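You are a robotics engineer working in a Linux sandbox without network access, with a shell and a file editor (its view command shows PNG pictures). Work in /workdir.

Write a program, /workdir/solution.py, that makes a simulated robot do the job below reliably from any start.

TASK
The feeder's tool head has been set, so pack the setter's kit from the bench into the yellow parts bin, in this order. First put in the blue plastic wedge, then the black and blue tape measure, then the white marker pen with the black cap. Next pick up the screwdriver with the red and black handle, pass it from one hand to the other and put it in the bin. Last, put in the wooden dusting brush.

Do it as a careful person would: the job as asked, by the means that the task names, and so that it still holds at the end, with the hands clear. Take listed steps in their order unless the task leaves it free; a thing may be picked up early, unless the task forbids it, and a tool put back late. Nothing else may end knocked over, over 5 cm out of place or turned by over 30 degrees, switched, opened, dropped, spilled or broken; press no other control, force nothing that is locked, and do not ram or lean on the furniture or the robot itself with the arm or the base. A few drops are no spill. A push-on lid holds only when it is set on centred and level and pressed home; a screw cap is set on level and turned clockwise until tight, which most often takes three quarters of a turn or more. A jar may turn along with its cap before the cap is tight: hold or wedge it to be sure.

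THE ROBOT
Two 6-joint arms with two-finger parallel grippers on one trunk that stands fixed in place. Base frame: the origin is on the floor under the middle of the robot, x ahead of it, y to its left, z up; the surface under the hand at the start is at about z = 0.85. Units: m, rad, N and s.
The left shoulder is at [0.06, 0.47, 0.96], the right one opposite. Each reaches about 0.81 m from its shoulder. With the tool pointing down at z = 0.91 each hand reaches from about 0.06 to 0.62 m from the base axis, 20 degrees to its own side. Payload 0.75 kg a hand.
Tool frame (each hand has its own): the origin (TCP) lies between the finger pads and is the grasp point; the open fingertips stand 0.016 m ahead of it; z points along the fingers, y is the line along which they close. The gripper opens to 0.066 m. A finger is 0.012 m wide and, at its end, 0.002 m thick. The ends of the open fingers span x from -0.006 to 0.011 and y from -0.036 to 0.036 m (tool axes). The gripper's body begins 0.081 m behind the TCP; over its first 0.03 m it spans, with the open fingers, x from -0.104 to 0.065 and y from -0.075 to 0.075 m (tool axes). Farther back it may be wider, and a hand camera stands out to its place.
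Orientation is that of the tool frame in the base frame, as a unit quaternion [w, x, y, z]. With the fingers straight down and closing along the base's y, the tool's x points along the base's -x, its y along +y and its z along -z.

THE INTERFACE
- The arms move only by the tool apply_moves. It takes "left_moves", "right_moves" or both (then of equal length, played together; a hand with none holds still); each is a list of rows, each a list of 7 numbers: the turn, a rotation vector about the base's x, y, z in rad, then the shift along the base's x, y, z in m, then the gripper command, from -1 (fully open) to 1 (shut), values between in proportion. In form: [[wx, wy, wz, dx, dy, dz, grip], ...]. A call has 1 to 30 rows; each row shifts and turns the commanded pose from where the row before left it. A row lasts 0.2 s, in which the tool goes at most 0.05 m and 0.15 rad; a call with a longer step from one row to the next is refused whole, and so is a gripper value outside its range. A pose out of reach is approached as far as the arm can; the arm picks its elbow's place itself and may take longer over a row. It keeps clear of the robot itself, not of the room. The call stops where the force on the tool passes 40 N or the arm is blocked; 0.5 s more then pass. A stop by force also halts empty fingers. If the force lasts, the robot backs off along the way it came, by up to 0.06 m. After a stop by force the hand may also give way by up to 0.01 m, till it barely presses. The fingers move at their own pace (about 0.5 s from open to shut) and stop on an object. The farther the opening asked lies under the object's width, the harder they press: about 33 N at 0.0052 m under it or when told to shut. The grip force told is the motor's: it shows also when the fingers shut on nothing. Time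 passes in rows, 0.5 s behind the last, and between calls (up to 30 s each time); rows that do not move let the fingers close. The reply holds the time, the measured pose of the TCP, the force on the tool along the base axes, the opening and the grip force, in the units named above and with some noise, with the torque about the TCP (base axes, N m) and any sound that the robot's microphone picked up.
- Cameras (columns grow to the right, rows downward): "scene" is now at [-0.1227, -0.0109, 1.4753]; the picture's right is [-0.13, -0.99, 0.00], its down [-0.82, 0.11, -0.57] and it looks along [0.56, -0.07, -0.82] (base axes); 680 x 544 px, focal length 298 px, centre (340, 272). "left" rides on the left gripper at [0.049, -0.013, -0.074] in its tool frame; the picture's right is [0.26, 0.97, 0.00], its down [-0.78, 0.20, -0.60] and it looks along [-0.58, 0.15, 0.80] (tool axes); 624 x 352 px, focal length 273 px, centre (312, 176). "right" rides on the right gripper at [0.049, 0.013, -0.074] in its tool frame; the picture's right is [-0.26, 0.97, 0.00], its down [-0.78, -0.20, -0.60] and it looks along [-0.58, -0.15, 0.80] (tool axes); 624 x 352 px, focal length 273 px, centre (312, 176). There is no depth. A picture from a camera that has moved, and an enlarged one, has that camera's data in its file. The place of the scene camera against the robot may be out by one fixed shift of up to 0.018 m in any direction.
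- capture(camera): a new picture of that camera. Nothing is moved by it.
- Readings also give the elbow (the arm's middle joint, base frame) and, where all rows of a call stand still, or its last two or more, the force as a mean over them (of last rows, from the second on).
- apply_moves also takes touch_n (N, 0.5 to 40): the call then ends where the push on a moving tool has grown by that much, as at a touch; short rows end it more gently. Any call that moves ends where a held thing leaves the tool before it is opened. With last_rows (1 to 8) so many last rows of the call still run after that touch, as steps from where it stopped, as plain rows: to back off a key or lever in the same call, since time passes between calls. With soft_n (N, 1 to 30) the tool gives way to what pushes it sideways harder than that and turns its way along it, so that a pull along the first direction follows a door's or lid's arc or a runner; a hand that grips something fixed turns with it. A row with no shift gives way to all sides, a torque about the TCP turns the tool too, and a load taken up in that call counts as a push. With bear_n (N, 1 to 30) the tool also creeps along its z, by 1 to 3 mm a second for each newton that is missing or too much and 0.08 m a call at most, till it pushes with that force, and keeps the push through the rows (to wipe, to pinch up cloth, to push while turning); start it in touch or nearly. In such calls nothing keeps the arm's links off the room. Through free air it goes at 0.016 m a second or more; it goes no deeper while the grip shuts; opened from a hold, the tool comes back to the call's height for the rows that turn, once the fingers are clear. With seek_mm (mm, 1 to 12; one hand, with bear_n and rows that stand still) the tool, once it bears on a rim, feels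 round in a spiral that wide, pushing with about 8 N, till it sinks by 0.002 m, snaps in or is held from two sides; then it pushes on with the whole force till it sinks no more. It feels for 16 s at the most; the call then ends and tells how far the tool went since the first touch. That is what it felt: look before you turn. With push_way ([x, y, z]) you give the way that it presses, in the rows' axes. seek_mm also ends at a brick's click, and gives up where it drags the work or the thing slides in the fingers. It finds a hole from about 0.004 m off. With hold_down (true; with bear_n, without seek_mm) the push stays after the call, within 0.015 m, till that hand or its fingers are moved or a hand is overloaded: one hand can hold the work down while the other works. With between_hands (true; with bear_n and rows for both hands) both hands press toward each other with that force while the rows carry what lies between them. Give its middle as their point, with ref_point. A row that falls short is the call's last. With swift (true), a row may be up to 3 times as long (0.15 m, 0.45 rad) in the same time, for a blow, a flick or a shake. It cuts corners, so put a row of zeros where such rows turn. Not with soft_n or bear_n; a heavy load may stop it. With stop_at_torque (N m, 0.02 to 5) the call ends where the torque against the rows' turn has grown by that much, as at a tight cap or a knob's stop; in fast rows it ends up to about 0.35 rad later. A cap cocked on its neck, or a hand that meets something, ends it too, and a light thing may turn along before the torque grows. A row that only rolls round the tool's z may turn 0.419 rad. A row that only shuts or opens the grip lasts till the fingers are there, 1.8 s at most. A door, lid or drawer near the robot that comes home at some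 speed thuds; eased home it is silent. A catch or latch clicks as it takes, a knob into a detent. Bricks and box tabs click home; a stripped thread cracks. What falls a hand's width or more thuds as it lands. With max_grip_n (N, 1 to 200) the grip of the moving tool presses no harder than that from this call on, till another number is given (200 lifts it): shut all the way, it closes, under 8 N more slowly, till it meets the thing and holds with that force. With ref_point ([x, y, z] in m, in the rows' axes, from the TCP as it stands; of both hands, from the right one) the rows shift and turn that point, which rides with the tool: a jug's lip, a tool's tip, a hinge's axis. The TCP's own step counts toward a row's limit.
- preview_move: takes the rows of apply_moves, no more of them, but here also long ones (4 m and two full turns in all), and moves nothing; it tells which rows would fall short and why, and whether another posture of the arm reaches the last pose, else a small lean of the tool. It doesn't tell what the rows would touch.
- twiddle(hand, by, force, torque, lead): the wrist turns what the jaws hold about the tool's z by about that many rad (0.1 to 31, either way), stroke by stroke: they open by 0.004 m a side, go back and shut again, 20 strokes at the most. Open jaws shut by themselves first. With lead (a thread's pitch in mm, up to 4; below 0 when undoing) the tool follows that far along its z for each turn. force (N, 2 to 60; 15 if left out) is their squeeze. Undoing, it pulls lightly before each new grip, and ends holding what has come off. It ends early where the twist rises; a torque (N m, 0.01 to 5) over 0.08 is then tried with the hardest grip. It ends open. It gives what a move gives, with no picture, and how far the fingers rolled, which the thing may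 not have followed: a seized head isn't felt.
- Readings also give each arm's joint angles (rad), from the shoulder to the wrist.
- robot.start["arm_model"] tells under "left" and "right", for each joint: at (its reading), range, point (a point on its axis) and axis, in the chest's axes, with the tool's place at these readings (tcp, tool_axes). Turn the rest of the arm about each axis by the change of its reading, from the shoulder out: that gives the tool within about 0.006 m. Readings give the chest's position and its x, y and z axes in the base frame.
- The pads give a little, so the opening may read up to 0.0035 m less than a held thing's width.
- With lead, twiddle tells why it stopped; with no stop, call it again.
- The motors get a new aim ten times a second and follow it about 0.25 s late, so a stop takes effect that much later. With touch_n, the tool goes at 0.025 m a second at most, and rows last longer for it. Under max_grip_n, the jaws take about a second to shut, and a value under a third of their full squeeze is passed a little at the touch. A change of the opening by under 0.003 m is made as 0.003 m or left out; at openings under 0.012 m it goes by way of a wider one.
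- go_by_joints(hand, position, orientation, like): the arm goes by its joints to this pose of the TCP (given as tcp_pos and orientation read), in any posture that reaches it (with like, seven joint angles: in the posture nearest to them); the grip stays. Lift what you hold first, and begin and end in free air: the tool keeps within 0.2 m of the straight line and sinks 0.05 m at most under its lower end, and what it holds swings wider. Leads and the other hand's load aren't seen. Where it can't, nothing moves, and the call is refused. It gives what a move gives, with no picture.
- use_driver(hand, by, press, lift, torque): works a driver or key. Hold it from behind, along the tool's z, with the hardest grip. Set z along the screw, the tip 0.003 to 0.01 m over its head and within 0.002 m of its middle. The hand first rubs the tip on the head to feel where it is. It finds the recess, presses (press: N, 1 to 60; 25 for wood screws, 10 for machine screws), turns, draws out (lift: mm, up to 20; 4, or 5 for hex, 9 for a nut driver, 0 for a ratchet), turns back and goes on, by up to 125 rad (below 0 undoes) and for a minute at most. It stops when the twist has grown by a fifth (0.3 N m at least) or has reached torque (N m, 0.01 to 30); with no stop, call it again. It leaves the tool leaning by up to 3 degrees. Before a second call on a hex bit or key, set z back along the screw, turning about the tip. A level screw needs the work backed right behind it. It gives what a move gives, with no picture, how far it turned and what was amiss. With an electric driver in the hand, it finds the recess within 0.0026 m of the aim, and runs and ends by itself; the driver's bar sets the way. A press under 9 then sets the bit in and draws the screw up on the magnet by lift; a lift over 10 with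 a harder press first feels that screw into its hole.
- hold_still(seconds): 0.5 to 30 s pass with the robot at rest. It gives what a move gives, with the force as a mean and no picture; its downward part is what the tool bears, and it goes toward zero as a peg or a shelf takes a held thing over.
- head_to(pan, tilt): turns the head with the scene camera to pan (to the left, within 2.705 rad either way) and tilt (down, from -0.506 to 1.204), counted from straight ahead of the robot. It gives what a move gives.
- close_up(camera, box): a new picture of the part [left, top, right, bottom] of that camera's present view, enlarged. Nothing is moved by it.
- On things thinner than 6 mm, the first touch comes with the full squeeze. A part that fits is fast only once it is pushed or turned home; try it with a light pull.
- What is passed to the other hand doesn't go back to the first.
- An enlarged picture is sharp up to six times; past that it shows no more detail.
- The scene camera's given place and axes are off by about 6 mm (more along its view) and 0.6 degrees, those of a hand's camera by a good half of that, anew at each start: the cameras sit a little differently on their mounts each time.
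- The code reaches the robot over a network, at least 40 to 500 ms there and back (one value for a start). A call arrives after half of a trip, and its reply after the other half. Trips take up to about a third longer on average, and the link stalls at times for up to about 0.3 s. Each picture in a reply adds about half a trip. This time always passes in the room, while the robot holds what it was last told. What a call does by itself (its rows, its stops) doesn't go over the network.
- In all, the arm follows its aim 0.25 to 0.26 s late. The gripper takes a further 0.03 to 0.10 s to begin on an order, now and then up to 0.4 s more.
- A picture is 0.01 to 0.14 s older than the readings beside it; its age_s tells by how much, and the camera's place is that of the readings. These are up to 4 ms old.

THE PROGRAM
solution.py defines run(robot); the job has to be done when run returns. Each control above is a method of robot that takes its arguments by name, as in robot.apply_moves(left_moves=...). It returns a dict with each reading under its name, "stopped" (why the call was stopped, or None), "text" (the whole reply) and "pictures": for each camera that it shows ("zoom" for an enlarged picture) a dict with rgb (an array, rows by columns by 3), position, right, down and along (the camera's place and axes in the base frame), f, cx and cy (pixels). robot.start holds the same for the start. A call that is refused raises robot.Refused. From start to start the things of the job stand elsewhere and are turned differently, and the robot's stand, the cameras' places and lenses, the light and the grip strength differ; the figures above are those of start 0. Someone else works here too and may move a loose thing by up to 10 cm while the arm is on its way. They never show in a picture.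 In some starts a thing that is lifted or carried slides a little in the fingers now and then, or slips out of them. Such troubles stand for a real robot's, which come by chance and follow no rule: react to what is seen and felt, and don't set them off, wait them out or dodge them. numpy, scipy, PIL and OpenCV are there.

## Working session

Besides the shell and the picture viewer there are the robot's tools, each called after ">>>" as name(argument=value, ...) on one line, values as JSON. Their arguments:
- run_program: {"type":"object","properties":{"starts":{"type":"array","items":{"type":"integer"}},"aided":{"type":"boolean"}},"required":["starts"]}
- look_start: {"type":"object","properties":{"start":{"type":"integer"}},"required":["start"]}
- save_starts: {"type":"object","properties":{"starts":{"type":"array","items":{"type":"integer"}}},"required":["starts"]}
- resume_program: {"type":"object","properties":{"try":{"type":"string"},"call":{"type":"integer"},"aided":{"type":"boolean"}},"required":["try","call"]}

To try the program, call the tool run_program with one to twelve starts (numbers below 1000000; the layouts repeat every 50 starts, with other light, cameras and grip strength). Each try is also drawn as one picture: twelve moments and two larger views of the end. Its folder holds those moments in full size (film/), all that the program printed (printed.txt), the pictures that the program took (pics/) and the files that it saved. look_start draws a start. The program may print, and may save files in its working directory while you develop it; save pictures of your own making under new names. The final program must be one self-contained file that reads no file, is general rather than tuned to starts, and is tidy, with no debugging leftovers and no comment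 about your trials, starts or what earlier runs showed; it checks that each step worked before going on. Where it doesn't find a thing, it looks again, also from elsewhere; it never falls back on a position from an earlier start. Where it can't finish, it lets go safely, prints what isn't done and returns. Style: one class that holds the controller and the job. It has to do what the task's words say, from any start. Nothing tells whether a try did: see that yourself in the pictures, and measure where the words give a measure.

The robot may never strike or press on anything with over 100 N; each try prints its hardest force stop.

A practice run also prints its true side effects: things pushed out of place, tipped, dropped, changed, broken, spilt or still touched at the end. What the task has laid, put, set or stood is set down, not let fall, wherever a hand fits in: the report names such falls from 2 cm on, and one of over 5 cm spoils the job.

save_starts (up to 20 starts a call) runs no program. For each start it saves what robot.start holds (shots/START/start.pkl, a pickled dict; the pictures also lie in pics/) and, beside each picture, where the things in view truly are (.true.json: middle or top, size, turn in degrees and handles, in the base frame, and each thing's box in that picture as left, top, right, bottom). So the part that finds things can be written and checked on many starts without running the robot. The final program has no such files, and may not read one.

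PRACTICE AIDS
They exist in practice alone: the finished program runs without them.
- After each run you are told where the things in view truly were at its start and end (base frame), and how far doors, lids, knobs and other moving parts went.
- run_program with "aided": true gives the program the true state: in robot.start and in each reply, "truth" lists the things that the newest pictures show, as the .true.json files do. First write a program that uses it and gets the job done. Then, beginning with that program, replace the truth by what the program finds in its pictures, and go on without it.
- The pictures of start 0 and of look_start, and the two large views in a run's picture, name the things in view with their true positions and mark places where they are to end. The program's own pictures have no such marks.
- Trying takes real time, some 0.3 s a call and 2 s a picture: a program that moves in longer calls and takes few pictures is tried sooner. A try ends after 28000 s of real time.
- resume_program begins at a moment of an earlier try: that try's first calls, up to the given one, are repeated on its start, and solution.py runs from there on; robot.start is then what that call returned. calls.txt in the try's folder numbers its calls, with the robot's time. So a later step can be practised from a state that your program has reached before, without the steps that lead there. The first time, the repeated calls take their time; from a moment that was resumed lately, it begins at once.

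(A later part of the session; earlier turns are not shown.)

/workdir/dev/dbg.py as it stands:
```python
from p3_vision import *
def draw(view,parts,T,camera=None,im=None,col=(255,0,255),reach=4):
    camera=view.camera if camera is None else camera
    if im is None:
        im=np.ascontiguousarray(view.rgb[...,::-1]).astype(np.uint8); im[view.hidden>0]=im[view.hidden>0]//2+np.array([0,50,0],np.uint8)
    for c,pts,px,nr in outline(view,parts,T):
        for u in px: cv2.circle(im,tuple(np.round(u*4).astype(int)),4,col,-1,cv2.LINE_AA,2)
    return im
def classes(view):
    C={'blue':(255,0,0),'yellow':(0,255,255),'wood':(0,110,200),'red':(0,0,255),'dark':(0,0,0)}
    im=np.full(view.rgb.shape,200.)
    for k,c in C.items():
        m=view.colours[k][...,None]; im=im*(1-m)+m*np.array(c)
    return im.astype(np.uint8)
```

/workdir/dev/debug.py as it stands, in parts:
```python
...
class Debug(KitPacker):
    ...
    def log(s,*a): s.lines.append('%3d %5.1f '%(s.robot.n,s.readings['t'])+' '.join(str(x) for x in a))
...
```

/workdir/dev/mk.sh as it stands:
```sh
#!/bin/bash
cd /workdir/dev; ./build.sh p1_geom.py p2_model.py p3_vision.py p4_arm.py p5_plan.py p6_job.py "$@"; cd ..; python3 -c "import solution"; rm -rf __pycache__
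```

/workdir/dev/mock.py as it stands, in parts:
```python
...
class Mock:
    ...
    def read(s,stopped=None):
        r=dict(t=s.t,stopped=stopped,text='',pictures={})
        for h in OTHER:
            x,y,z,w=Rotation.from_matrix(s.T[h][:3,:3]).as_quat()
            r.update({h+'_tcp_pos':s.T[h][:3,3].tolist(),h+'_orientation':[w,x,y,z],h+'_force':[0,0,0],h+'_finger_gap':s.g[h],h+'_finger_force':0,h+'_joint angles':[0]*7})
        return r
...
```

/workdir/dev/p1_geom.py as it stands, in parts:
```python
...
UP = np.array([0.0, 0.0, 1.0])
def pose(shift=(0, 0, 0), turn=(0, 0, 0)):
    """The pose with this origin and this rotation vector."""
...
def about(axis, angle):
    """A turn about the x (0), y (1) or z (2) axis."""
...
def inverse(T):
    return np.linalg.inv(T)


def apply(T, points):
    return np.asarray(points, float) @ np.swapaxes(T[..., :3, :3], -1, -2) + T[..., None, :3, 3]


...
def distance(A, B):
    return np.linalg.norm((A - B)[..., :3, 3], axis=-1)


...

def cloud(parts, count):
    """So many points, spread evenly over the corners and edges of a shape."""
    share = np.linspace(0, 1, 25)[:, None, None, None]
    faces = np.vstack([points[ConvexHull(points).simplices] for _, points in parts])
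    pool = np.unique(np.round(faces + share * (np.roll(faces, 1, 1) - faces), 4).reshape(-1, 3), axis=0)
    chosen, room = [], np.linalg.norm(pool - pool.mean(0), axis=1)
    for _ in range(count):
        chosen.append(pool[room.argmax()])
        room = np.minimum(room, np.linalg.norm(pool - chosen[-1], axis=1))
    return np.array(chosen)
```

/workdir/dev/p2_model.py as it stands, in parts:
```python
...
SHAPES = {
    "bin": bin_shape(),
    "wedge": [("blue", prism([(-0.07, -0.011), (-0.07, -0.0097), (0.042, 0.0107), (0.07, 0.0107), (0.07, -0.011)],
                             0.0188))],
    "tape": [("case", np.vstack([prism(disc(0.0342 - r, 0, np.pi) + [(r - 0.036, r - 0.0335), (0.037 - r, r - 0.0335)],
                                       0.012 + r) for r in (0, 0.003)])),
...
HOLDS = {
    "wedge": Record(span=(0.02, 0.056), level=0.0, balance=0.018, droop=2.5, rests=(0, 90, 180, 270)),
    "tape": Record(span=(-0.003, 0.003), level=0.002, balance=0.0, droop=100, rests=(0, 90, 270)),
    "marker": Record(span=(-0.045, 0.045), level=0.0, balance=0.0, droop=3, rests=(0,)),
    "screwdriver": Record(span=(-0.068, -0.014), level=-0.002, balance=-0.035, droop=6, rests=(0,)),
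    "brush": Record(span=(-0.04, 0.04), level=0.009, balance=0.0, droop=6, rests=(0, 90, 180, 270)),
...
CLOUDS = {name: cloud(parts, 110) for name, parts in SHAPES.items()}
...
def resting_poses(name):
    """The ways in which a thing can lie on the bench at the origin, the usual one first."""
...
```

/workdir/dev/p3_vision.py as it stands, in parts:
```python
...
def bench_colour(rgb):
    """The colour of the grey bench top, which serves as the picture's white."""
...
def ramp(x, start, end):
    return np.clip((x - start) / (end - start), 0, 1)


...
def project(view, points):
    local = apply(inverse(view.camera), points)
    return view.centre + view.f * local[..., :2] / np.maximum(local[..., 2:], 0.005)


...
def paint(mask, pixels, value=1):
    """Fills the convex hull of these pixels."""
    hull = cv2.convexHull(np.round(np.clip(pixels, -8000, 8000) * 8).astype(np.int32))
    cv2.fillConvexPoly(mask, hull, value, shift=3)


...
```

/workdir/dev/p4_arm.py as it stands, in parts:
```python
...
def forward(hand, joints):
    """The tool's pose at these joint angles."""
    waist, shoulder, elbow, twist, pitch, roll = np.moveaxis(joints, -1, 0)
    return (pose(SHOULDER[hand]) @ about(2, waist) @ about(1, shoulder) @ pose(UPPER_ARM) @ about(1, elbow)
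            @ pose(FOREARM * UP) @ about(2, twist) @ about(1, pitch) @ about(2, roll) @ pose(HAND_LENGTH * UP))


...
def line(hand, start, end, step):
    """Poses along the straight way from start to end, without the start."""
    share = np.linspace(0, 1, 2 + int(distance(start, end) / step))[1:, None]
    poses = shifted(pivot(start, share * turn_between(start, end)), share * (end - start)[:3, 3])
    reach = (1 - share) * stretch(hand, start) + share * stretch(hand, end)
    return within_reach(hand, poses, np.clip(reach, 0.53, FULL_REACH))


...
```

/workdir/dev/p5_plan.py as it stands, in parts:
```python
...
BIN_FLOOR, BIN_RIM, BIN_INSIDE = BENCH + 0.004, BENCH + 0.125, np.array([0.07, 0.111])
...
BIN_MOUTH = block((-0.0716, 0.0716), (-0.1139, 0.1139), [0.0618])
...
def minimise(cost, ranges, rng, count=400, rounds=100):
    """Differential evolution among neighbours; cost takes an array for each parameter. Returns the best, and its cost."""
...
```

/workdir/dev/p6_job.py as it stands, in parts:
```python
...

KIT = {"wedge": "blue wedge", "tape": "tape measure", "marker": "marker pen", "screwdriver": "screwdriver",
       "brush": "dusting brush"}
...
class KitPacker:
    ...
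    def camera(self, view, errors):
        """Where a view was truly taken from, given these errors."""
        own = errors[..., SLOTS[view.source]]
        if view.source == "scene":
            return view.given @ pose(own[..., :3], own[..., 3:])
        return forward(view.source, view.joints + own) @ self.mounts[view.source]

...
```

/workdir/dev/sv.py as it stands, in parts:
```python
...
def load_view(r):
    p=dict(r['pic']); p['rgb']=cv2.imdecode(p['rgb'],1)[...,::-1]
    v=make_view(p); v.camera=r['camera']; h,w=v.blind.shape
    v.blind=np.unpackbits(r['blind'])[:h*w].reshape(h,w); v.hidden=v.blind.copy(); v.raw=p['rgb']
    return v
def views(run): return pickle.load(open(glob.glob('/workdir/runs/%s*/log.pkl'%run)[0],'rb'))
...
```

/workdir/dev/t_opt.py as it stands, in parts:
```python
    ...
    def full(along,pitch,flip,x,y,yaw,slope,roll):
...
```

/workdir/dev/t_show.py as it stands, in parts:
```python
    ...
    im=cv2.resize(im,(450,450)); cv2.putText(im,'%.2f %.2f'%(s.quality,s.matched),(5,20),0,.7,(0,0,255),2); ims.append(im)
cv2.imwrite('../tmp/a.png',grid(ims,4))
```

View /workdir/tmp/a.png

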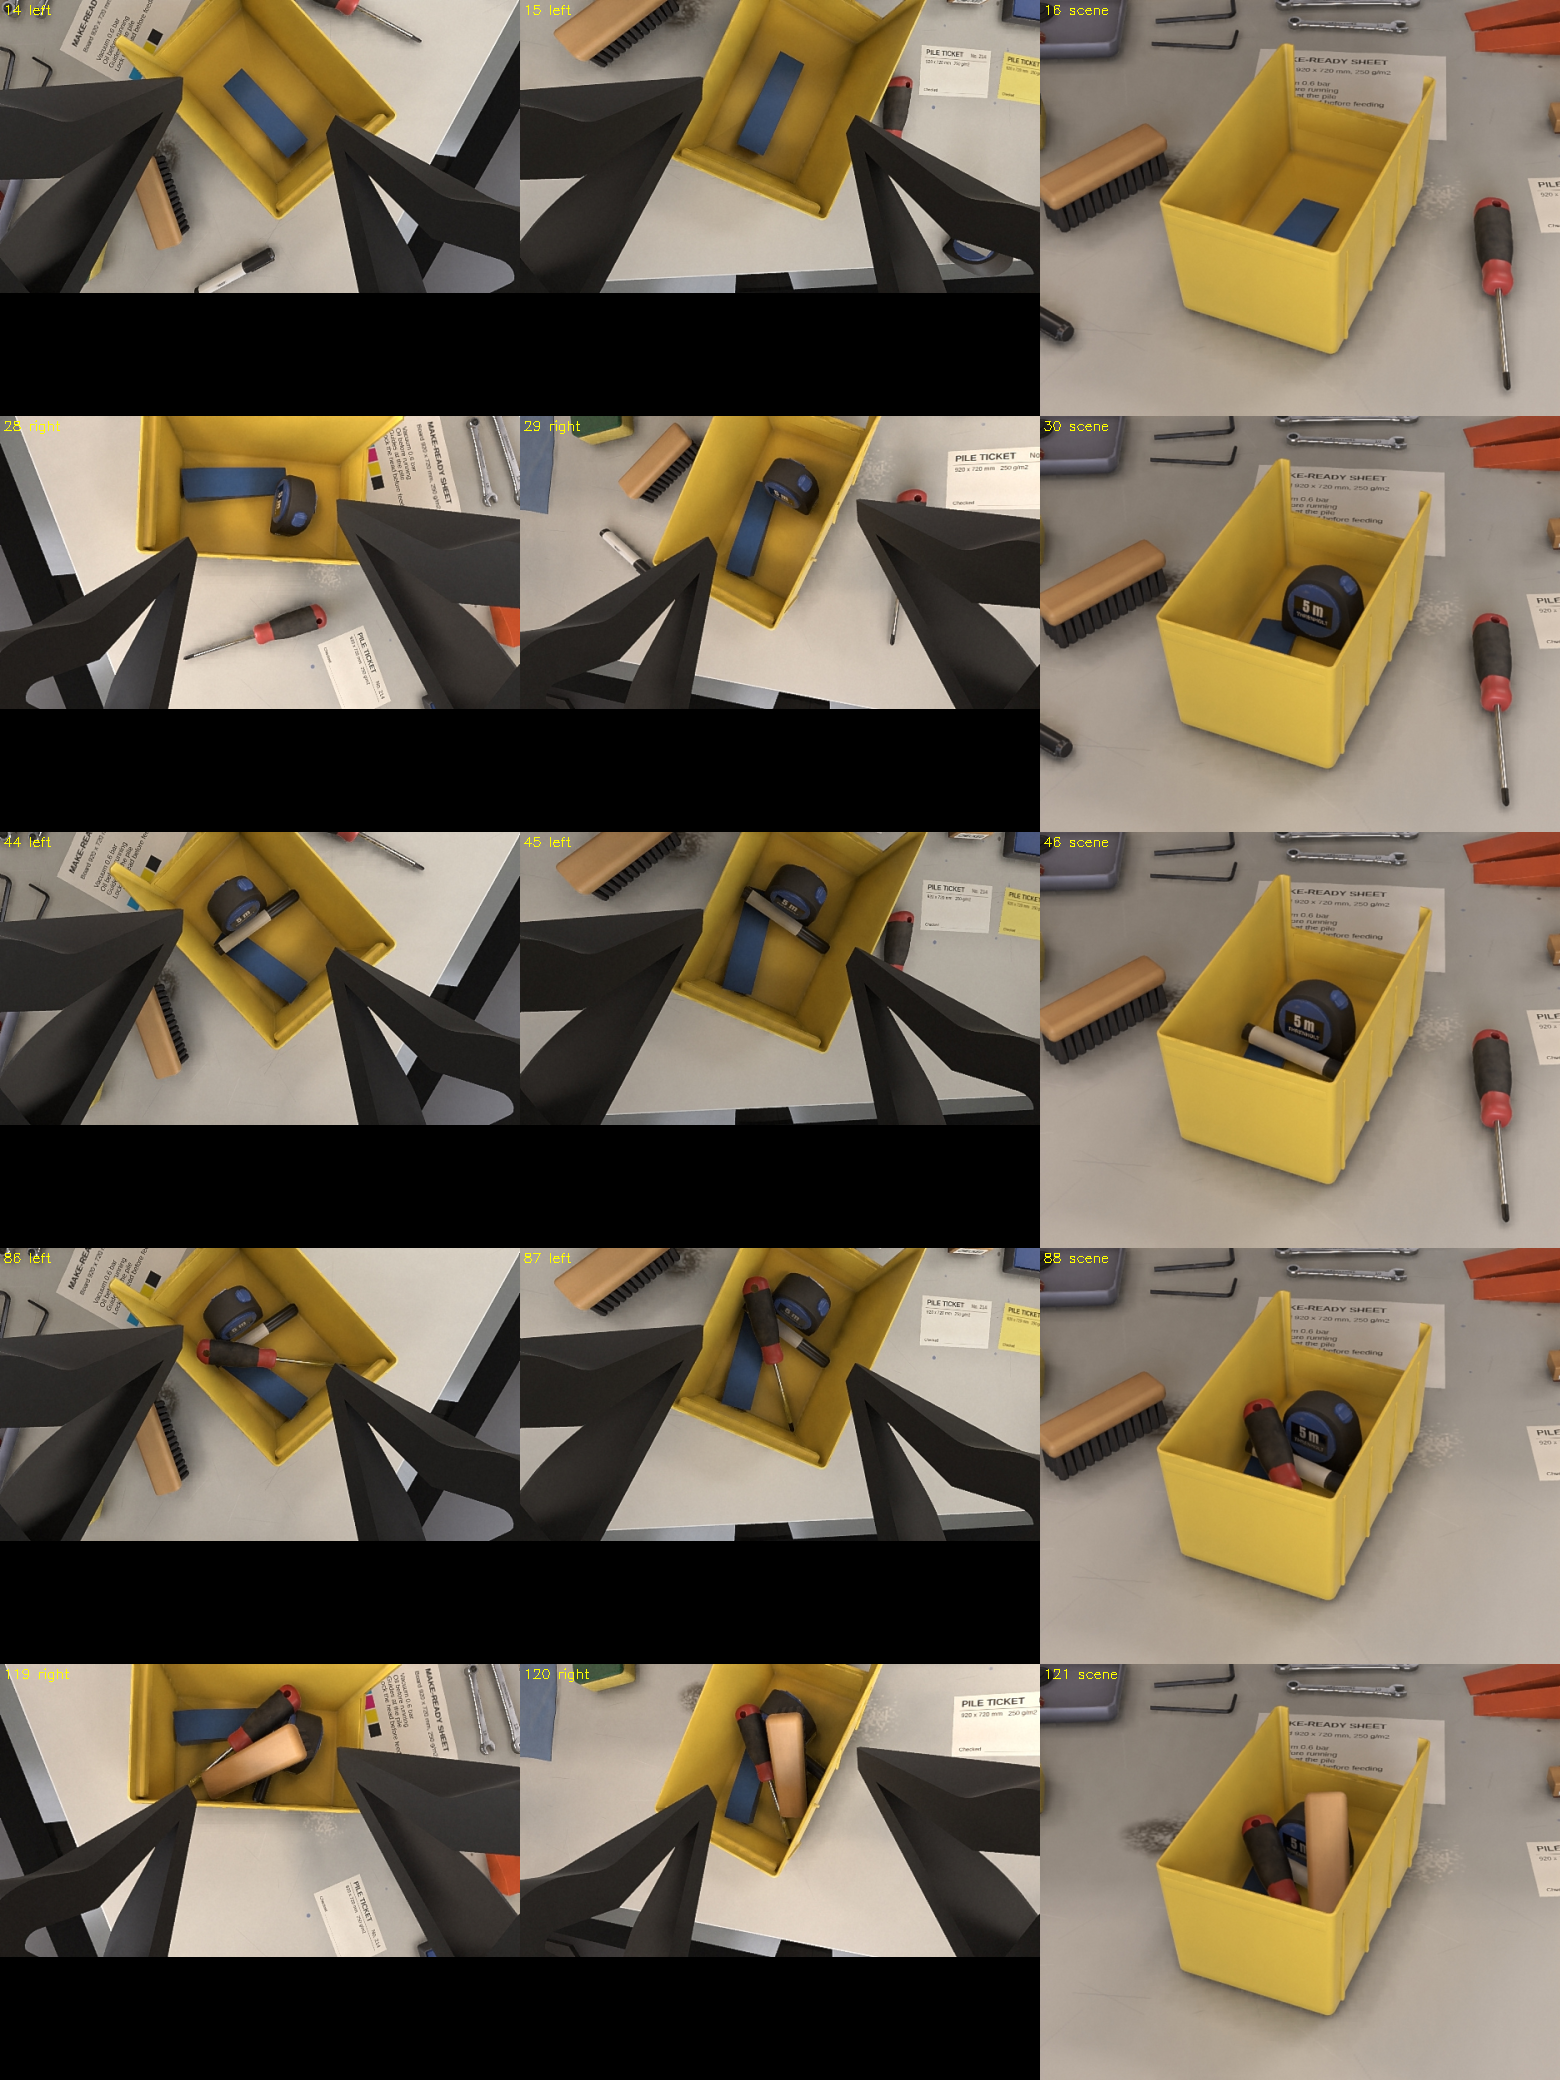

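```bash
cd /workdir/dev; grep -h -A1 -B1 'hold marker' ../runs/017_start{5,7,9}/log.txt | grep -e 'hold marker' -e view | cut -c1-150 | awk '/view/{v=$4} /hold marker/{print v,$0}'; python3 sv.py 017_start5 35,37,39,40,41,42 3 520 g
```

```text
34 148 240.5 hold marker q0.82 moved [2 0 0] [ 0.  -0.9 -0. ] gap 18.9 ERR [-1  0 -1] yaw -0 slope 1/1
35 150 244.5 hold marker q0.86 moved [0 0 0] [ 0.  -0.2 -0.1] gap 18.9 ERR [-2 -1 -1] yaw -1 slope 18/47
37 167 259.1 hold marker q0.00 moved [-2  0  0] [-0.   1.1  0.1] gap 16.8 ERR [-3  1 25] yaw -24 slope 23/24
39 170 261.1 hold marker q0.00 moved [-2  0  0] [-0.   1.1  0.1] gap 16.6 ERR [-3  0 24] yaw -37 slope 17/22
40 172 265.6 hold marker q0.16 moved [-2  0  0] [-0.   1.3  0.1] gap 16.6 ERR [-2 -1 24] yaw -32 slope 40/6
42 191 282.2 hold marker q0.00 moved [-2  0  0] [-0.   1.1  0.1] gap 16.6 ERR [-2 -1 25] yaw -12 slope 33/28
39 152 235.2 hold marker q0.67 moved [0 0 0] [ 0.  -0.7 -0.3] gap 15.7 ERR [ 5 -4  1] yaw -1 slope -1/1
40 154 240.6 hold marker q0.74 moved [0 0 0] [-0.   0.1 -0. ] gap 15.7 ERR [-1  5 -2] yaw 0 slope -20/20
42 176 257.6 hold marker q0.00 moved [0 0 0] [0.  0.6 0.3] gap 15.4 ERR [11  7 17] yaw 7 slope -5/43
43 180 295.1 hold marker q0.89 moved [0 0 1] [-0.   0.3  0.6] gap 15.7 ERR [-3 -4  0] yaw 0 slope -0/1
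45 183 302.6 hold marker q0.89 moved [0 0 0] [0.  0.1 0. ] gap 15.7 ERR [-6  4 -1] yaw -0 slope 0/2
53 221 366.0 hold marker q0.00 moved [0 0 0] [0. 0. 0.] gap 15.7 ERR [ 1 -1  0] yaw -2 slope 0/0
54 223 370.1 hold marker q0.73 moved [-1  0  0] [ 0.  -0.8  0.1] gap 15.7 ERR [ 1 -1 -2] yaw -3 slope -17/45
56 242 385.7 hold marker q0.00 moved [1 0 0] [-0.   0.8 -0.1] gap 16.0 ERR [ 4 -1 21] yaw 16 slope -17/27
```

View /workdir/tmp/a.png

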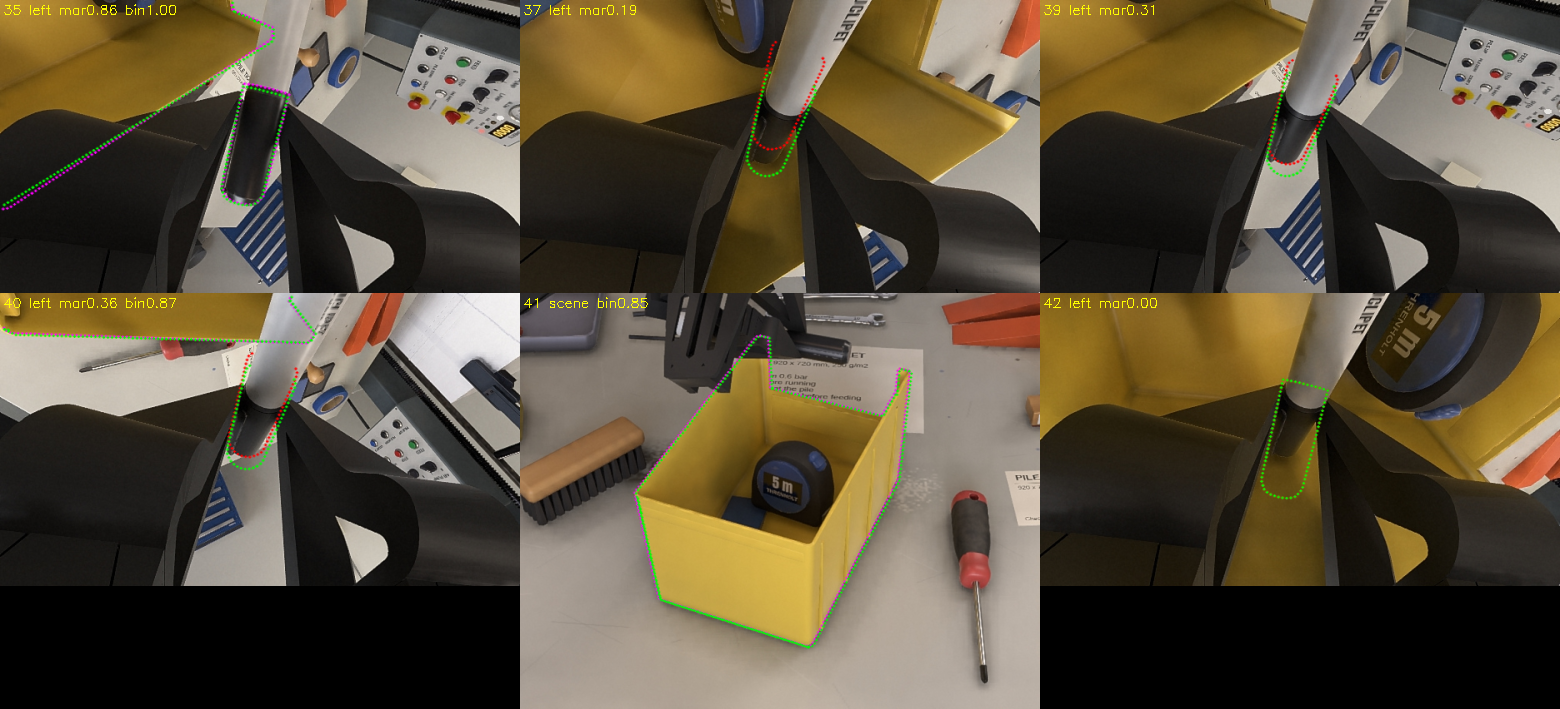

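```bash
cd /workdir/dev; cat > insp.py <<'EOF'
"""cases of inspection from logs: (run, name, [view idx])"""
import glob,re
from sv import *
def cases(pattern):
    for d in sorted(glob.glob('/workdir/runs/%s*/log.txt'%pattern)):
        run=d.split('/')[-2]; idx=[]
        for l in open(d):
            w=l.split()
            if len(w)>3 and w[2]=='view': idx.append(int(w[3]))
            if len(w)>3 and w[2]=='INSPECT': yield run,w[3],idx[-3:]
def mouth(v,B):
    m=np.zeros_like(v.blind); paint(m,project(v,apply(B,BIN_MOUTH))); return (m>0)&(v.blind==0)
EOF
cat dbg.py | head -30; cat > t_col.py <<'EOF'
from insp import *
from p5_plan import *
import insp; insp.BIN_MOUTH=BIN_MOUTH
A=np.full((600,1500,3),255,np.uint8); cache={}
rng=np.random.default_rng(0); X=[]
for run,name,idx in cases('017'):
    if name not in('screwdriver','brush'): continue
    V=cache.get(run) or cache.setdefault(run,views(run))
    for i in idx:
        v=load_view(V[i]); m=cv2.erode(mouth(v,V[i]['poses']['bin']).astype(np.uint8),np.ones((9,9)))>0
        g=np.abs(cv2.Laplacian(cv2.GaussianBlur(v.rgb.sum(2),(0,0),1),-1))<6
        w=bench_colour(v.rgb); p=v.rgb[m&g]; q=(p+6)/(w+6)
        X.append(np.c_[np.log(q[:,0]/q[:,1]),np.log(q[:,1]/q[:,2]),np.log(q.max(1)),p])
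    print(run,name,bench_colour(v.rgb).round(),end='; ')
X=np.vstack(X); X=X[rng.permutation(len(X))][:300000]
for k,(a,b,ra,rb) in enumerate([(0,1,(-.8,1.3),(-.8,2.2)),(1,2,(-.8,2.2),(-3,.5)),(0,2,(-.8,1.3),(-3,.5))]):
    u=np.clip((X[:,a]-ra[0])/(ra[1]-ra[0])*499,0,499).astype(int)+500*k; w=599-np.clip((X[:,b]-rb[0])/(rb[1]-rb[0])*599,0,599).astype(int)
    A[w,u]=np.clip(255*(X[:,5:2:-1]/255)**.7,0,255)
    for t in np.arange(-3,2.3,.5):
        if ra[0]<t<ra[1]: x=int((t-ra[0])/(ra[1]-ra[0])*499)+500*k; cv2.line(A,(x,0),(x,599),(200,200,200)); cv2.putText(A,'%.1f'%t,(x,595),0,.4,0)
        if rb[0]<t<rb[1]: y=599-int((t-rb[0])/(rb[1]-rb[0])*599); cv2.line(A,(500*k,y),(500*k+490,y),(200,200,200)); cv2.putText(A,'%.1f'%t,(500*k,y),0,.4,0)
cv2.imwrite('../tmp/a.png',A)
EOF
python3 t_col.py
```

```text
from p3_vision import *
def draw(view,parts,T,camera=None,im=None,col=(255,0,255),reach=4):
    camera=view.camera if camera is None else camera
    if im is None:
        im=np.ascontiguousarray(view.rgb[...,::-1]).astype(np.uint8); im[view.hidden>0]=im[view.hidden>0]//2+np.array([0,50,0],np.uint8)
    for c,pts,px,nr in outline(view,parts,T):
        for u in px: cv2.circle(im,tuple(np.round(u*4).astype(int)),4,col,-1,cv2.LINE_AA,2)
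    return im
def classes(view):
    C={'blue':(255,0,0),'yellow':(0,255,255),'wood':(0,110,200),'red':(0,0,255),'dark':(0,0,0)}
    im=np.full(view.rgb.shape,200.)
    for k,c in C.items():
        m=view.colours[k][...,None]; im=im*(1-m)+m*np.array(c)
    return im.astype(np.uint8)
017_start13 screwdriver [146. 134. 123.]; 017_start13 brush [145. 133. 123.]; 017_start4 screwdriver [185. 170. 156.]; 017_start4 brush [183. 168. 155.]; 017_start5 screwdriver [164. 153. 141.]; 017_start5 brush [163. 152. 141.]; 017_start6 screwdriver [150. 143. 131.]; 017_start6 brush [149. 142. 130.]; 017_start7 screwdriver [128. 120. 112.]; 017_start7 brush [127. 119. 110.]; 017_start9 screwdriver [157. 157. 152.]; 017_start9 brush [157. 157. 152.]; 
```

View /workdir/tmp/a.png

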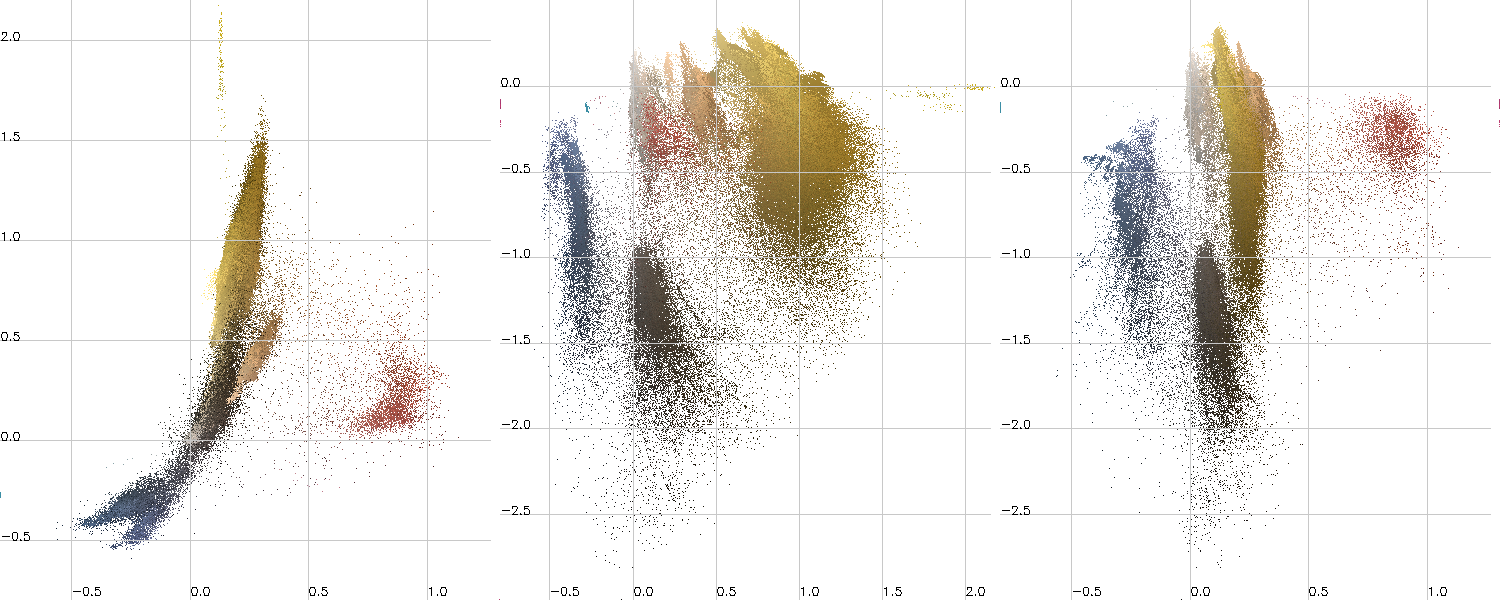

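```bash
cd /workdir/dev; cat > p5b_bin.py <<'EOF'
from p5_plan import *
#---8<---


# ---------------------------------------------------------------- the bin's contents
# Things lie across each other in the bin and tint each other, so there they are matched by area, all together.

# How each colour shows in the bin: middle and spread of log(red / green), log(green / blue) and log(brightness).
TINTS = {"yellow": ((0.2, 0.95, -0.4), (0.09, 0.28, 0.55)), "blue": ((-0.24, -0.33, -0.85), (0.13, 0.14, 0.5)),
         "dark": ((0.08, 0.15, -1.55), (0.1, 0.2, 0.45)), "white": ((0.07, 0.15, -0.35), (0.06, 0.18, 0.35)),
         "wood": ((0.27, 0.4, -0.15), (0.06, 0.13, 0.3)), "red": ((0.85, 0.2, -0.4), (0.22, 0.25, 0.5))}
LAYERS = [*TINTS, "case", "steel"]


def tint_layers(rgb):
    """For each colour in LAYERS, how likely each pixel of a picture of the bin is to have it."""
    r, g, b = np.moveaxis(np.log((rgb + 6) / (bench_colour(rgb) + 6)), -1, 0)
    tint = np.dstack([r - g, g - b, np.max([r, g, b], 0)])
    odds = np.array([(1 + (((tint - middle) / spread) ** 2).sum(-1) / 5) ** -4 for middle, spread in TINTS.values()])
    layers = dict(zip(TINTS, odds / odds.sum(0)))
    layers.update(case=layers["dark"] + 0.6 * layers["blue"], steel=0.8 - 0.5 * layers["yellow"])
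    return np.array([layers[colour] for colour in LAYERS], np.float32)


def skin(parts, count=320):
    """Patches that cover a shape: their middles, their outward normals scaled by their areas, and their layers."""
    rng, hulls, patches = np.random.default_rng(0), [ConvexHull(points) for _, points in parts], []
    for (colour, points), hull in zip(parts, hulls):
        faces = points[hull.simplices]
        areas = np.linalg.norm(np.cross(faces[:, 1] - faces[:, 0], faces[:, 2] - faces[:, 0]), axis=1)
        face = rng.choice(len(faces), int(hull.area * 4e5), p=areas / areas.sum())
        spots = np.einsum("nk,nki->ni", rng.dirichlet([1, 1, 1], len(face)), faces[face])
        bare = np.ones(len(spots), bool)
        for other in hulls:
            bare &= (other is hull) | ((spots @ other.equations[:, :3].T + other.equations[:, 3]).max(1) > 1e-4)
        patches.append(np.c_[spots, hull.equations[face, :3], np.full(len(face), LAYERS.index(colour))][bare])
    patches = np.vstack(patches)
    chosen = patches[spread_out(patches[:, :6] * [1, 1, 1, 0.002, 0.002, 0.002], count)]
    share = np.bincount(cKDTree(chosen[:, :3]).query(patches[:, :3])[1], minlength=count) / len(patches)
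    return Record(points=chosen[:, :3].astype(np.float32), normals=(4 * share[:, None] * chosen[:, 3:6]).astype(np.float32),
                  layers=chosen[:, 6].astype(int))


SKINS = {name: skin(SHAPES[name]) for name in HOLDS}


def backdrop(view, things):
    """For each pixel: how deep it sees with these things in the bin, and what a patch of each colour would add."""
    depth, explained = np.where(view.hidden > 0, 0, np.inf), view.layers[0].copy()
    for colour, points in ((colour, apply(T, part)) for name, T in things for colour, part in SHAPES[name]):
        mask = np.zeros_like(view.hidden)
        paint(mask, project(view, points))
        rows, columns = np.nonzero(mask)
        rays = np.c_[(np.c_[columns, rows] - view.centre) / view.f, np.ones(len(rows))]
        faces = ConvexHull(apply(inverse(view.camera), points)).equations
        faces = faces[faces[:, 3] > 0]
        reach = (faces[:, 3] / np.maximum(-rays @ faces[:, :3].T, 1e-3)).max(1, initial=0)
        nearer = tuple(index[reach < depth[rows, columns]] for index in (rows, columns))
        explained[nearer] = view.layers[LAYERS.index(colour)][nearer]
        depth[rows, columns] = np.minimum(reach, depth[rows, columns])
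    return Record(depth=depth.astype(np.float32), gain=view.layers - explained)


def gain(view, back, name, poses):
    """How much of a view a thing explains at these poses, in units of its own mean silhouette."""
    patches, T = SKINS[name], (inverse(view.camera) @ poses)[..., :3, :].astype(np.float32)
    points, normals = T[..., :3] @ patches.points.T + T[..., 3:], T[..., :3] @ patches.normals.T
    column, row = (np.clip(view.f * points[:, i] / points[:, 2] + float(view.centre[i]) + 0.5, 0, size - 1).astype(int)
                   for i, size in enumerate(back.depth.shape[::-1]))
    area = np.maximum(-(points * normals).sum(1), 0) / points[:, 2] ** 3 * view.range ** 2
    return (area * back.gain[patches.layers, row, column] * ramp(back.depth[row, column] - points[:, 2], -0.004, 0.004)).sum(1)


def lay(views, B, name, contents, rng):
    """The pose in the bin B at which a thing best explains the views, the other contents staying; and how well."""
    last, others = contents[name], [(other, B @ T) for other, T in contents.items() if other != name]
    backs = [backdrop(view, others) for view in views]

    def placed(*steps):
        x, y, lift, yaw, slope, roll = np.array(steps) ** 3
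        T = pose(last[:3, 3] + np.stack([0.1 * x, 0.18 * y, 0 * x], -1)) @ about(2, np.pi * yaw)
        T = T @ pose(turn=Rotation.from_matrix(last[:3, :3]).as_rotvec()) @ about(1, 1.5 * slope) @ about(0, np.pi * roll)
        points = apply(T, CLOUDS[name][:30])
        T[:, 2, 3] += 0.05 * lift + BIN_FLOOR - B[2, 3] - points[..., 2].min(1)
        return T, np.maximum(np.abs(points[..., :2]).max(1) - BIN_INSIDE, 0).sum(1)

    def explained(T):
        return sum(gain(view, back, name, B @ T) for view, back in zip(views, backs))

    def cost(*steps):
        T, outside = placed(*steps)
        return 30 * outside + 4 * T[:, 2, 3] + 2 * distance(T, last) + 0.05 * np.abs(np.array(steps[3:]) ** 3).sum(0) - explained(T)

    best = placed(*minimise(cost, [(-1, 1), (-1, 1), (0, 1), (-1, 1), (-1, 1), (-1, 1)], rng, 150, 50)[0][:, None])[0]
    return best[0], explained(best)[0]
EOF
python3 - <<'EOF'
s=open('p1_geom.py').read()
s=s[:s.index('def cloud(')]+'''def spread_out(pool, count):
    """The indices of so many points of the pool that lie well apart, the outermost first."""
    chosen, room = [], np.linalg.norm(pool - pool.mean(0), axis=1)
    for _ in range(count):
        chosen.append(room.argmax())
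        room = np.minimum(room, np.linalg.norm(pool - pool[chosen[-1]], axis=1))
    return chosen


def cloud(parts, count):
    """So many points, spread evenly over the corners and edges of a shape."""
    share = np.linspace(0, 1, 25)[:, None, None, None]
    faces = np.vstack([points[ConvexHull(points).simplices] for _, points in parts])
    pool = np.unique(np.round(faces + share * (np.roll(faces, 1, 1) - faces), 4).reshape(-1, 3), axis=0)
    return pool[spread_out(pool, count)]
'''
open('p1_geom.py','w').write(s)
EOF
cat > t_bin.py <<'EOF'
import sys,time
from insp import *
from p5b_bin import *
import insp; insp.BIN_MOUTH=BIN_MOUTH
np.set_printoptions(precision=3,suppress=True,linewidth=200)
rng=np.random.default_rng(0); last=None; rows=[]
for run,name,idx in cases(sys.argv[1]):
    if run!=last: V=views(run); last=run; C={}; print(run)
    t0=time.time(); r=V[idx[-1]]; B=r['poses']['bin']; vs=[]
    for i in idx:
        v=load_view(V[i]); v.hidden=(~mouth(v,V[i]['poses']['bin'] if 0 else B)).astype(np.uint8)
        if V[i]['source']!='scene':
            from p4_arm import forward
            sl=slice(0,6) if V[i]['source']=='left' else slice(6,12)
            v.camera=forward(V[i]['source'],V[i]['joints']+r['errors'][sl])@V[i]['mount']; v.hidden=(~mouth(v,B)).astype(np.uint8)
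        v.hidden[[0,-1]]=1; v.hidden[:,[0,-1]]=1
        v.layers=tint_layers(v.rgb); v.range=np.linalg.norm(v.camera[:3,3]-B[:3,3]*[1,1,0]-BIN_FLOOR*UP); vs.append(v)
    C[name]=r['packed'].get(name,inverse(B)@pose(B[:3,3]*[1,1,0])@resting_poses(name)[0]); G={}
    for n in [name]+[k for k in C if k!=name]+([name] if len(C)>1 else []): C[n],G[n]=lay(vs,B,n,C,rng)
    out=''
    for n in C:
        t=r['truth'].get(n); P=B@C[n]
        if t: out+='%s %s %.1f | '%(n[:3],np.round(1000*(P[:3,3]-t['centre'])).astype(int),G[n])
    print('  ',out,'%.0fs'%(time.time()-t0))
    if name==sys.argv[2]:
        ims=[]
        for v in vs:
            im=np.ascontiguousarray(v.raw[...,::-1])
            for n,col in zip(C,[(255,255,0),(255,0,255),(0,255,0),(0,0,255),(255,255,255)]):
                for c,p in SHAPES[n]: cv2.polylines(im,[cv2.convexHull((project(v,apply(B@C[n],p))*8).astype(np.int32))],True,col,1,cv2.LINE_AA,3)
            c=project(v,(B[:3,3]-[0,0,.03])[None])[0]; k=330/(v.f*.27/v.range)
            ims.append(cv2.warpAffine(im,np.array([[k,0,165-k*c[0]],[0,k,165-k*c[1]]]),(330,330)))
        rows.append(np.vstack(ims))
if rows: cv2.imwrite('../tmp/a.png',np.hstack(rows))
EOF
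python3 t_bin.py 017 screwdriver
```

```text
017_start13
   wed [ 1 -6  0] 3.0 |  1s
   wed [ 0 -6  2] 2.6 | tap [  4  -9 -12] 1.8 |  2s
   wed [ 6 -6  1] 2.6 | tap [  7 -10  -9] 1.8 | mar [ 3 -4  0] 2.2 |  2s
   wed [-4 -5  1] 0.9 | tap [  7 -13   1] 1.2 | mar [-8 -5  2] 1.0 | scr [ 1 -4  3] 2.3 |  3s
   wed [ 1 -5  2] 0.8 | tap [ 5 -4  2] 1.6 | mar [-3 -9  1] 1.5 | scr [ 6 -5 -3] 2.5 | bru [ 2 -7  1] 1.6 |  4s
017_start4
   wed [-3 -6  2] 3.4 |  1s
   wed [-4 -3  1] 3.5 | tap [-5 -6  3] 2.3 |  2s
   wed [-4 -4  4] 3.4 | tap [-7 -5  3] 1.8 | mar [-6 -4  0] 2.9 |  2s
   wed [-4 -5  4] 3.4 | tap [-7 -5  2] 1.9 | mar [-5 -3  1] 2.7 | scr [-5 -4  3] 2.4 |  3s
   wed [-4 -5  3] 0.2 | tap [-7 -4  1] 1.9 | mar [-5 -3  1] 2.4 | scr [-5 -4  3] 2.1 | bru [-5 -5  3] 2.3 |  4s
017_start5
   wed [-2 -1  1] 3.4 |  1s
   wed [-3 -2  2] 2.9 | tap [-3 -1  1] 2.1 |  2s
   wed [-4 -4  2] 2.5 | tap [-4 -4  0] 2.6 | mar [-4 -3  0] 2.6 |  2s
   wed [-4 -5  3] 2.2 | tap [-4 -5  1] 2.7 | mar [-5 -4 -1] 1.5 | scr [-5 -3  3] 3.0 |  3s
   wed [-5 -8  6] 1.9 | tap [-7 -4  3] 1.0 | mar [-6 -2  1] 0.5 | scr [-5 -4  4] 2.8 | bru [-2 -1 -5] 1.5 |  4s
017_start6
   wed [0 0 1] 3.1 |  1s
   wed [-1  0  2] 3.3 | tap [0 0 2] 1.5 |  2s
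   wed [-2  1  1] 2.5 | tap [-1 -1  2] 1.8 | mar [-2 -2 -5] 2.3 |  2s
   wed [-3  1  2] 1.2 | tap [-1 -1  2] 1.7 | mar [-3 -1 -4] 2.3 | scr [2 0 0] 2.4 |  3s
   wed [-7  0  0] 0.0 | tap [-1 -2  2] 1.7 | mar [-3  0 -2] 0.9 | scr [ 2  0 -2] 1.8 | bru [ 0  0 -3] 2.3 |  3s
017_start7
   wed [5 7 4] 3.3 |  1s
   wed [4 3 1] 1.8 | tap [ 6  6 -5] 1.3 |  2s
   wed [3 2 3] 2.3 | tap [ 6  5 -4] 1.1 | mar [1 3 5] 2.1 |  2s
   wed [2 2 5] 1.9 | tap [5 5 3] 1.2 | mar [1 2 5] 2.6 | scr [ 1 -2  6] 2.1 |  3s
   wed [ 5 -1 13] 1.4 | tap [ -3 -14   6] 1.5 | mar [2 2 6] 1.9 | scr [ 3 -6 20] 0.8 | bru [3 1 0] 2.4 |  3s
017_start9
   wed [3 1 1] 3.4 |  1s
   wed [5 0 1] 2.9 | tap [0 1 2] 2.2 |  2s
   wed [6 3 1] 2.9 | tap [4 3 0] 2.2 | mar [1 1 4] 2.2 |  2s
   wed [2 3 0] 1.0 | tap [2 2 1] 2.3 | mar [-2  3  5] 1.4 | scr [-1  3  6] 2.8 |  3s
   wed [ 6 -2  1] 0.6 | tap [ 3 -1  0] 1.2 | mar [ 0 -4  2] 1.2 | scr [ 0 -4  3] 2.7 | bru [ 1 -3  0] 2.8 |  4s
```

View /workdir/tmp/a.png

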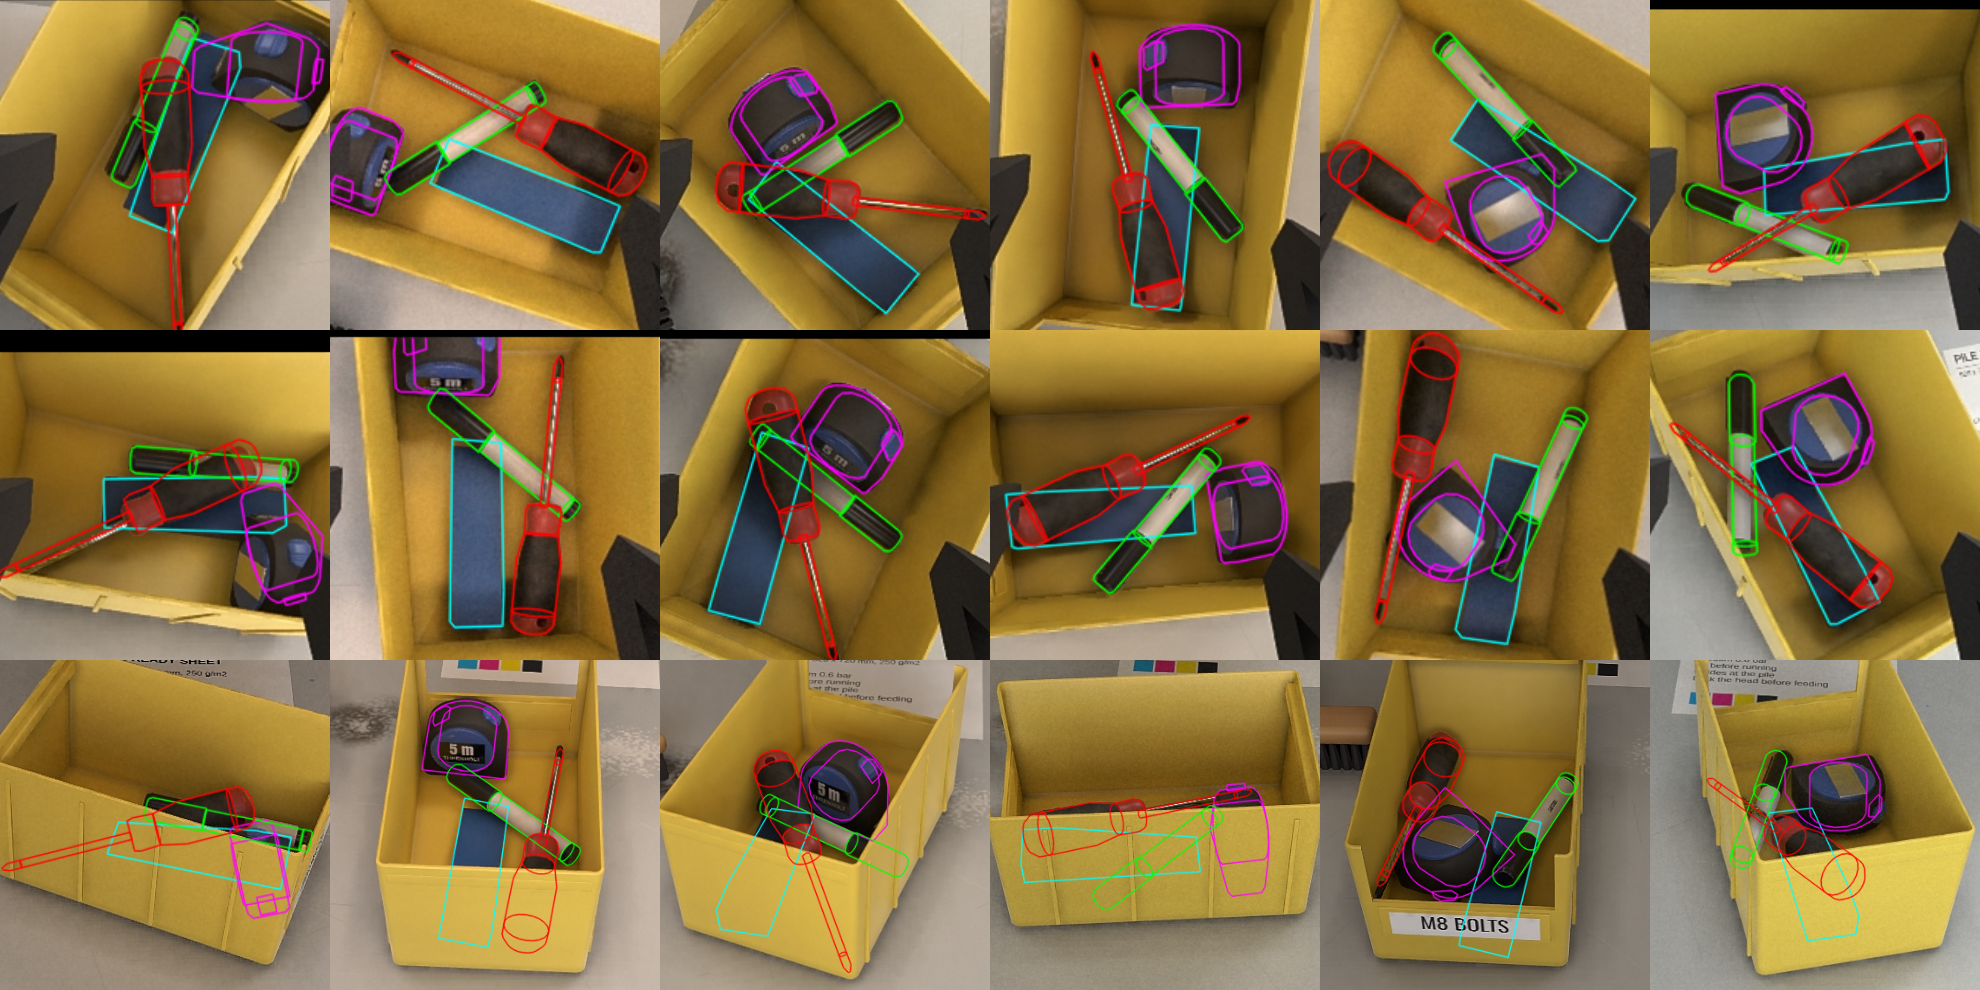

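```bash
cd /workdir/dev; cat > t_wb.py <<'EOF'
from insp import *
V=views('017_start5')
for src in ('left','scene'):
    print(src,' '.join('%d:%d/%.2f/%.2f'%(i,w[1],w[0]/w[1],w[2]/w[1]) for i,r in enumerate(V[:60]) if r['source']==src for w in [bench_colour(load_view(r).rgb)]))
EOF
python3 t_wb.py
sed -e 's/^    print(.  .,out.*/    print([(n[:3],round(float(lay(vs,B,n,{**C,n:inverse(B)@pose(B[:3,3]*[1,1,0])@resting_poses(n)[0]},rng)[1]),1)) for n in HOLDS if n not in C],end=" ")/' t_bin.py > t_bin2.py; python3 t_bin2.py 017 none
```

```text
left 3:176/1.05/0.93 4:191/1.05/0.93 5:159/1.06/0.93 7:170/1.05/0.94 8:171/1.05/0.94 9:176/1.05/0.94 10:199/1.05/0.93 12:59/1.07/0.93 14:170/1.05/0.93 15:180/1.05/0.93 32:181/1.05/0.93 33:171/1.05/0.94 34:174/1.05/0.94 35:162/1.04/0.94 37:162/1.05/0.94 39:158/1.04/0.94 40:177/1.04/0.94 42:116/1.08/0.90 44:170/1.05/0.93 45:160/1.05/0.93 53:175/1.03/0.94 54:180/1.03/0.94 55:131/1.02/0.98 57:103/1.01/1.02 59:144/1.02/0.98
scene 0:180/1.06/0.94 1:156/1.07/0.94 2:167/1.06/0.94 6:146/1.08/0.92 11:148/1.07/0.93 13:147/1.07/0.93 16:146/1.08/0.92 20:145/1.08/0.92 25:146/1.08/0.92 27:147/1.08/0.92 30:146/1.08/0.92 31:144/1.07/0.92 36:148/1.07/0.93 38:151/1.07/0.93 41:148/1.07/0.93 43:149/1.07/0.93 46:147/1.08/0.92 47:146/1.08/0.92 51:148/1.07/0.92 56:151/1.07/0.93 58:152/1.07/0.93
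017_start13
[('tap', -0.8), ('mar', 1.3), ('scr', -0.2), ('bru', -0.5)] [('mar', 1.3), ('scr', -0.7), ('bru', -0.5)] [('scr', -0.7), ('bru', -0.5)] [('bru', -0.4)] [] 017_start4
[('tap', -0.5), ('mar', 1.6), ('scr', -0.0), ('bru', -0.5)] [('mar', 1.6), ('scr', 0.1), ('bru', -0.3)] [('scr', 0.1), ('bru', -0.2)] [('bru', -0.2)] [] 017_start5
[('tap', -0.7), ('mar', 1.5), ('scr', 0.2), ('bru', -0.4)] [('mar', 0.3), ('scr', -0.0), ('bru', -0.9)] [('scr', 0.2), ('bru', -0.5)] [('bru', -0.4)] [] 017_start6
[('tap', -0.7), ('mar', 1.7), ('scr', 0.2), ('bru', -0.6)] [('mar', 1.2), ('scr', -0.7), ('bru', -0.7)] [('scr', -0.6), ('bru', -0.7)] [('bru', -0.7)] [] 017_start7
[('tap', -0.5), ('mar', 1.4), ('scr', -0.1), ('bru', -1.0)] [('mar', 0.1), ('scr', -0.5), ('bru', -0.7)] [('scr', -0.5), ('bru', -0.4)] [('bru', -0.3)] [] 017_start9
[('tap', -0.6), ('mar', 1.3), ('scr', 0.1), ('bru', -0.5)] [('mar', 0.3), ('scr', -0.5), ('bru', -1.0)] [('scr', 0.1), ('bru', -0.9)] [('bru', -0.5)] [] 
```

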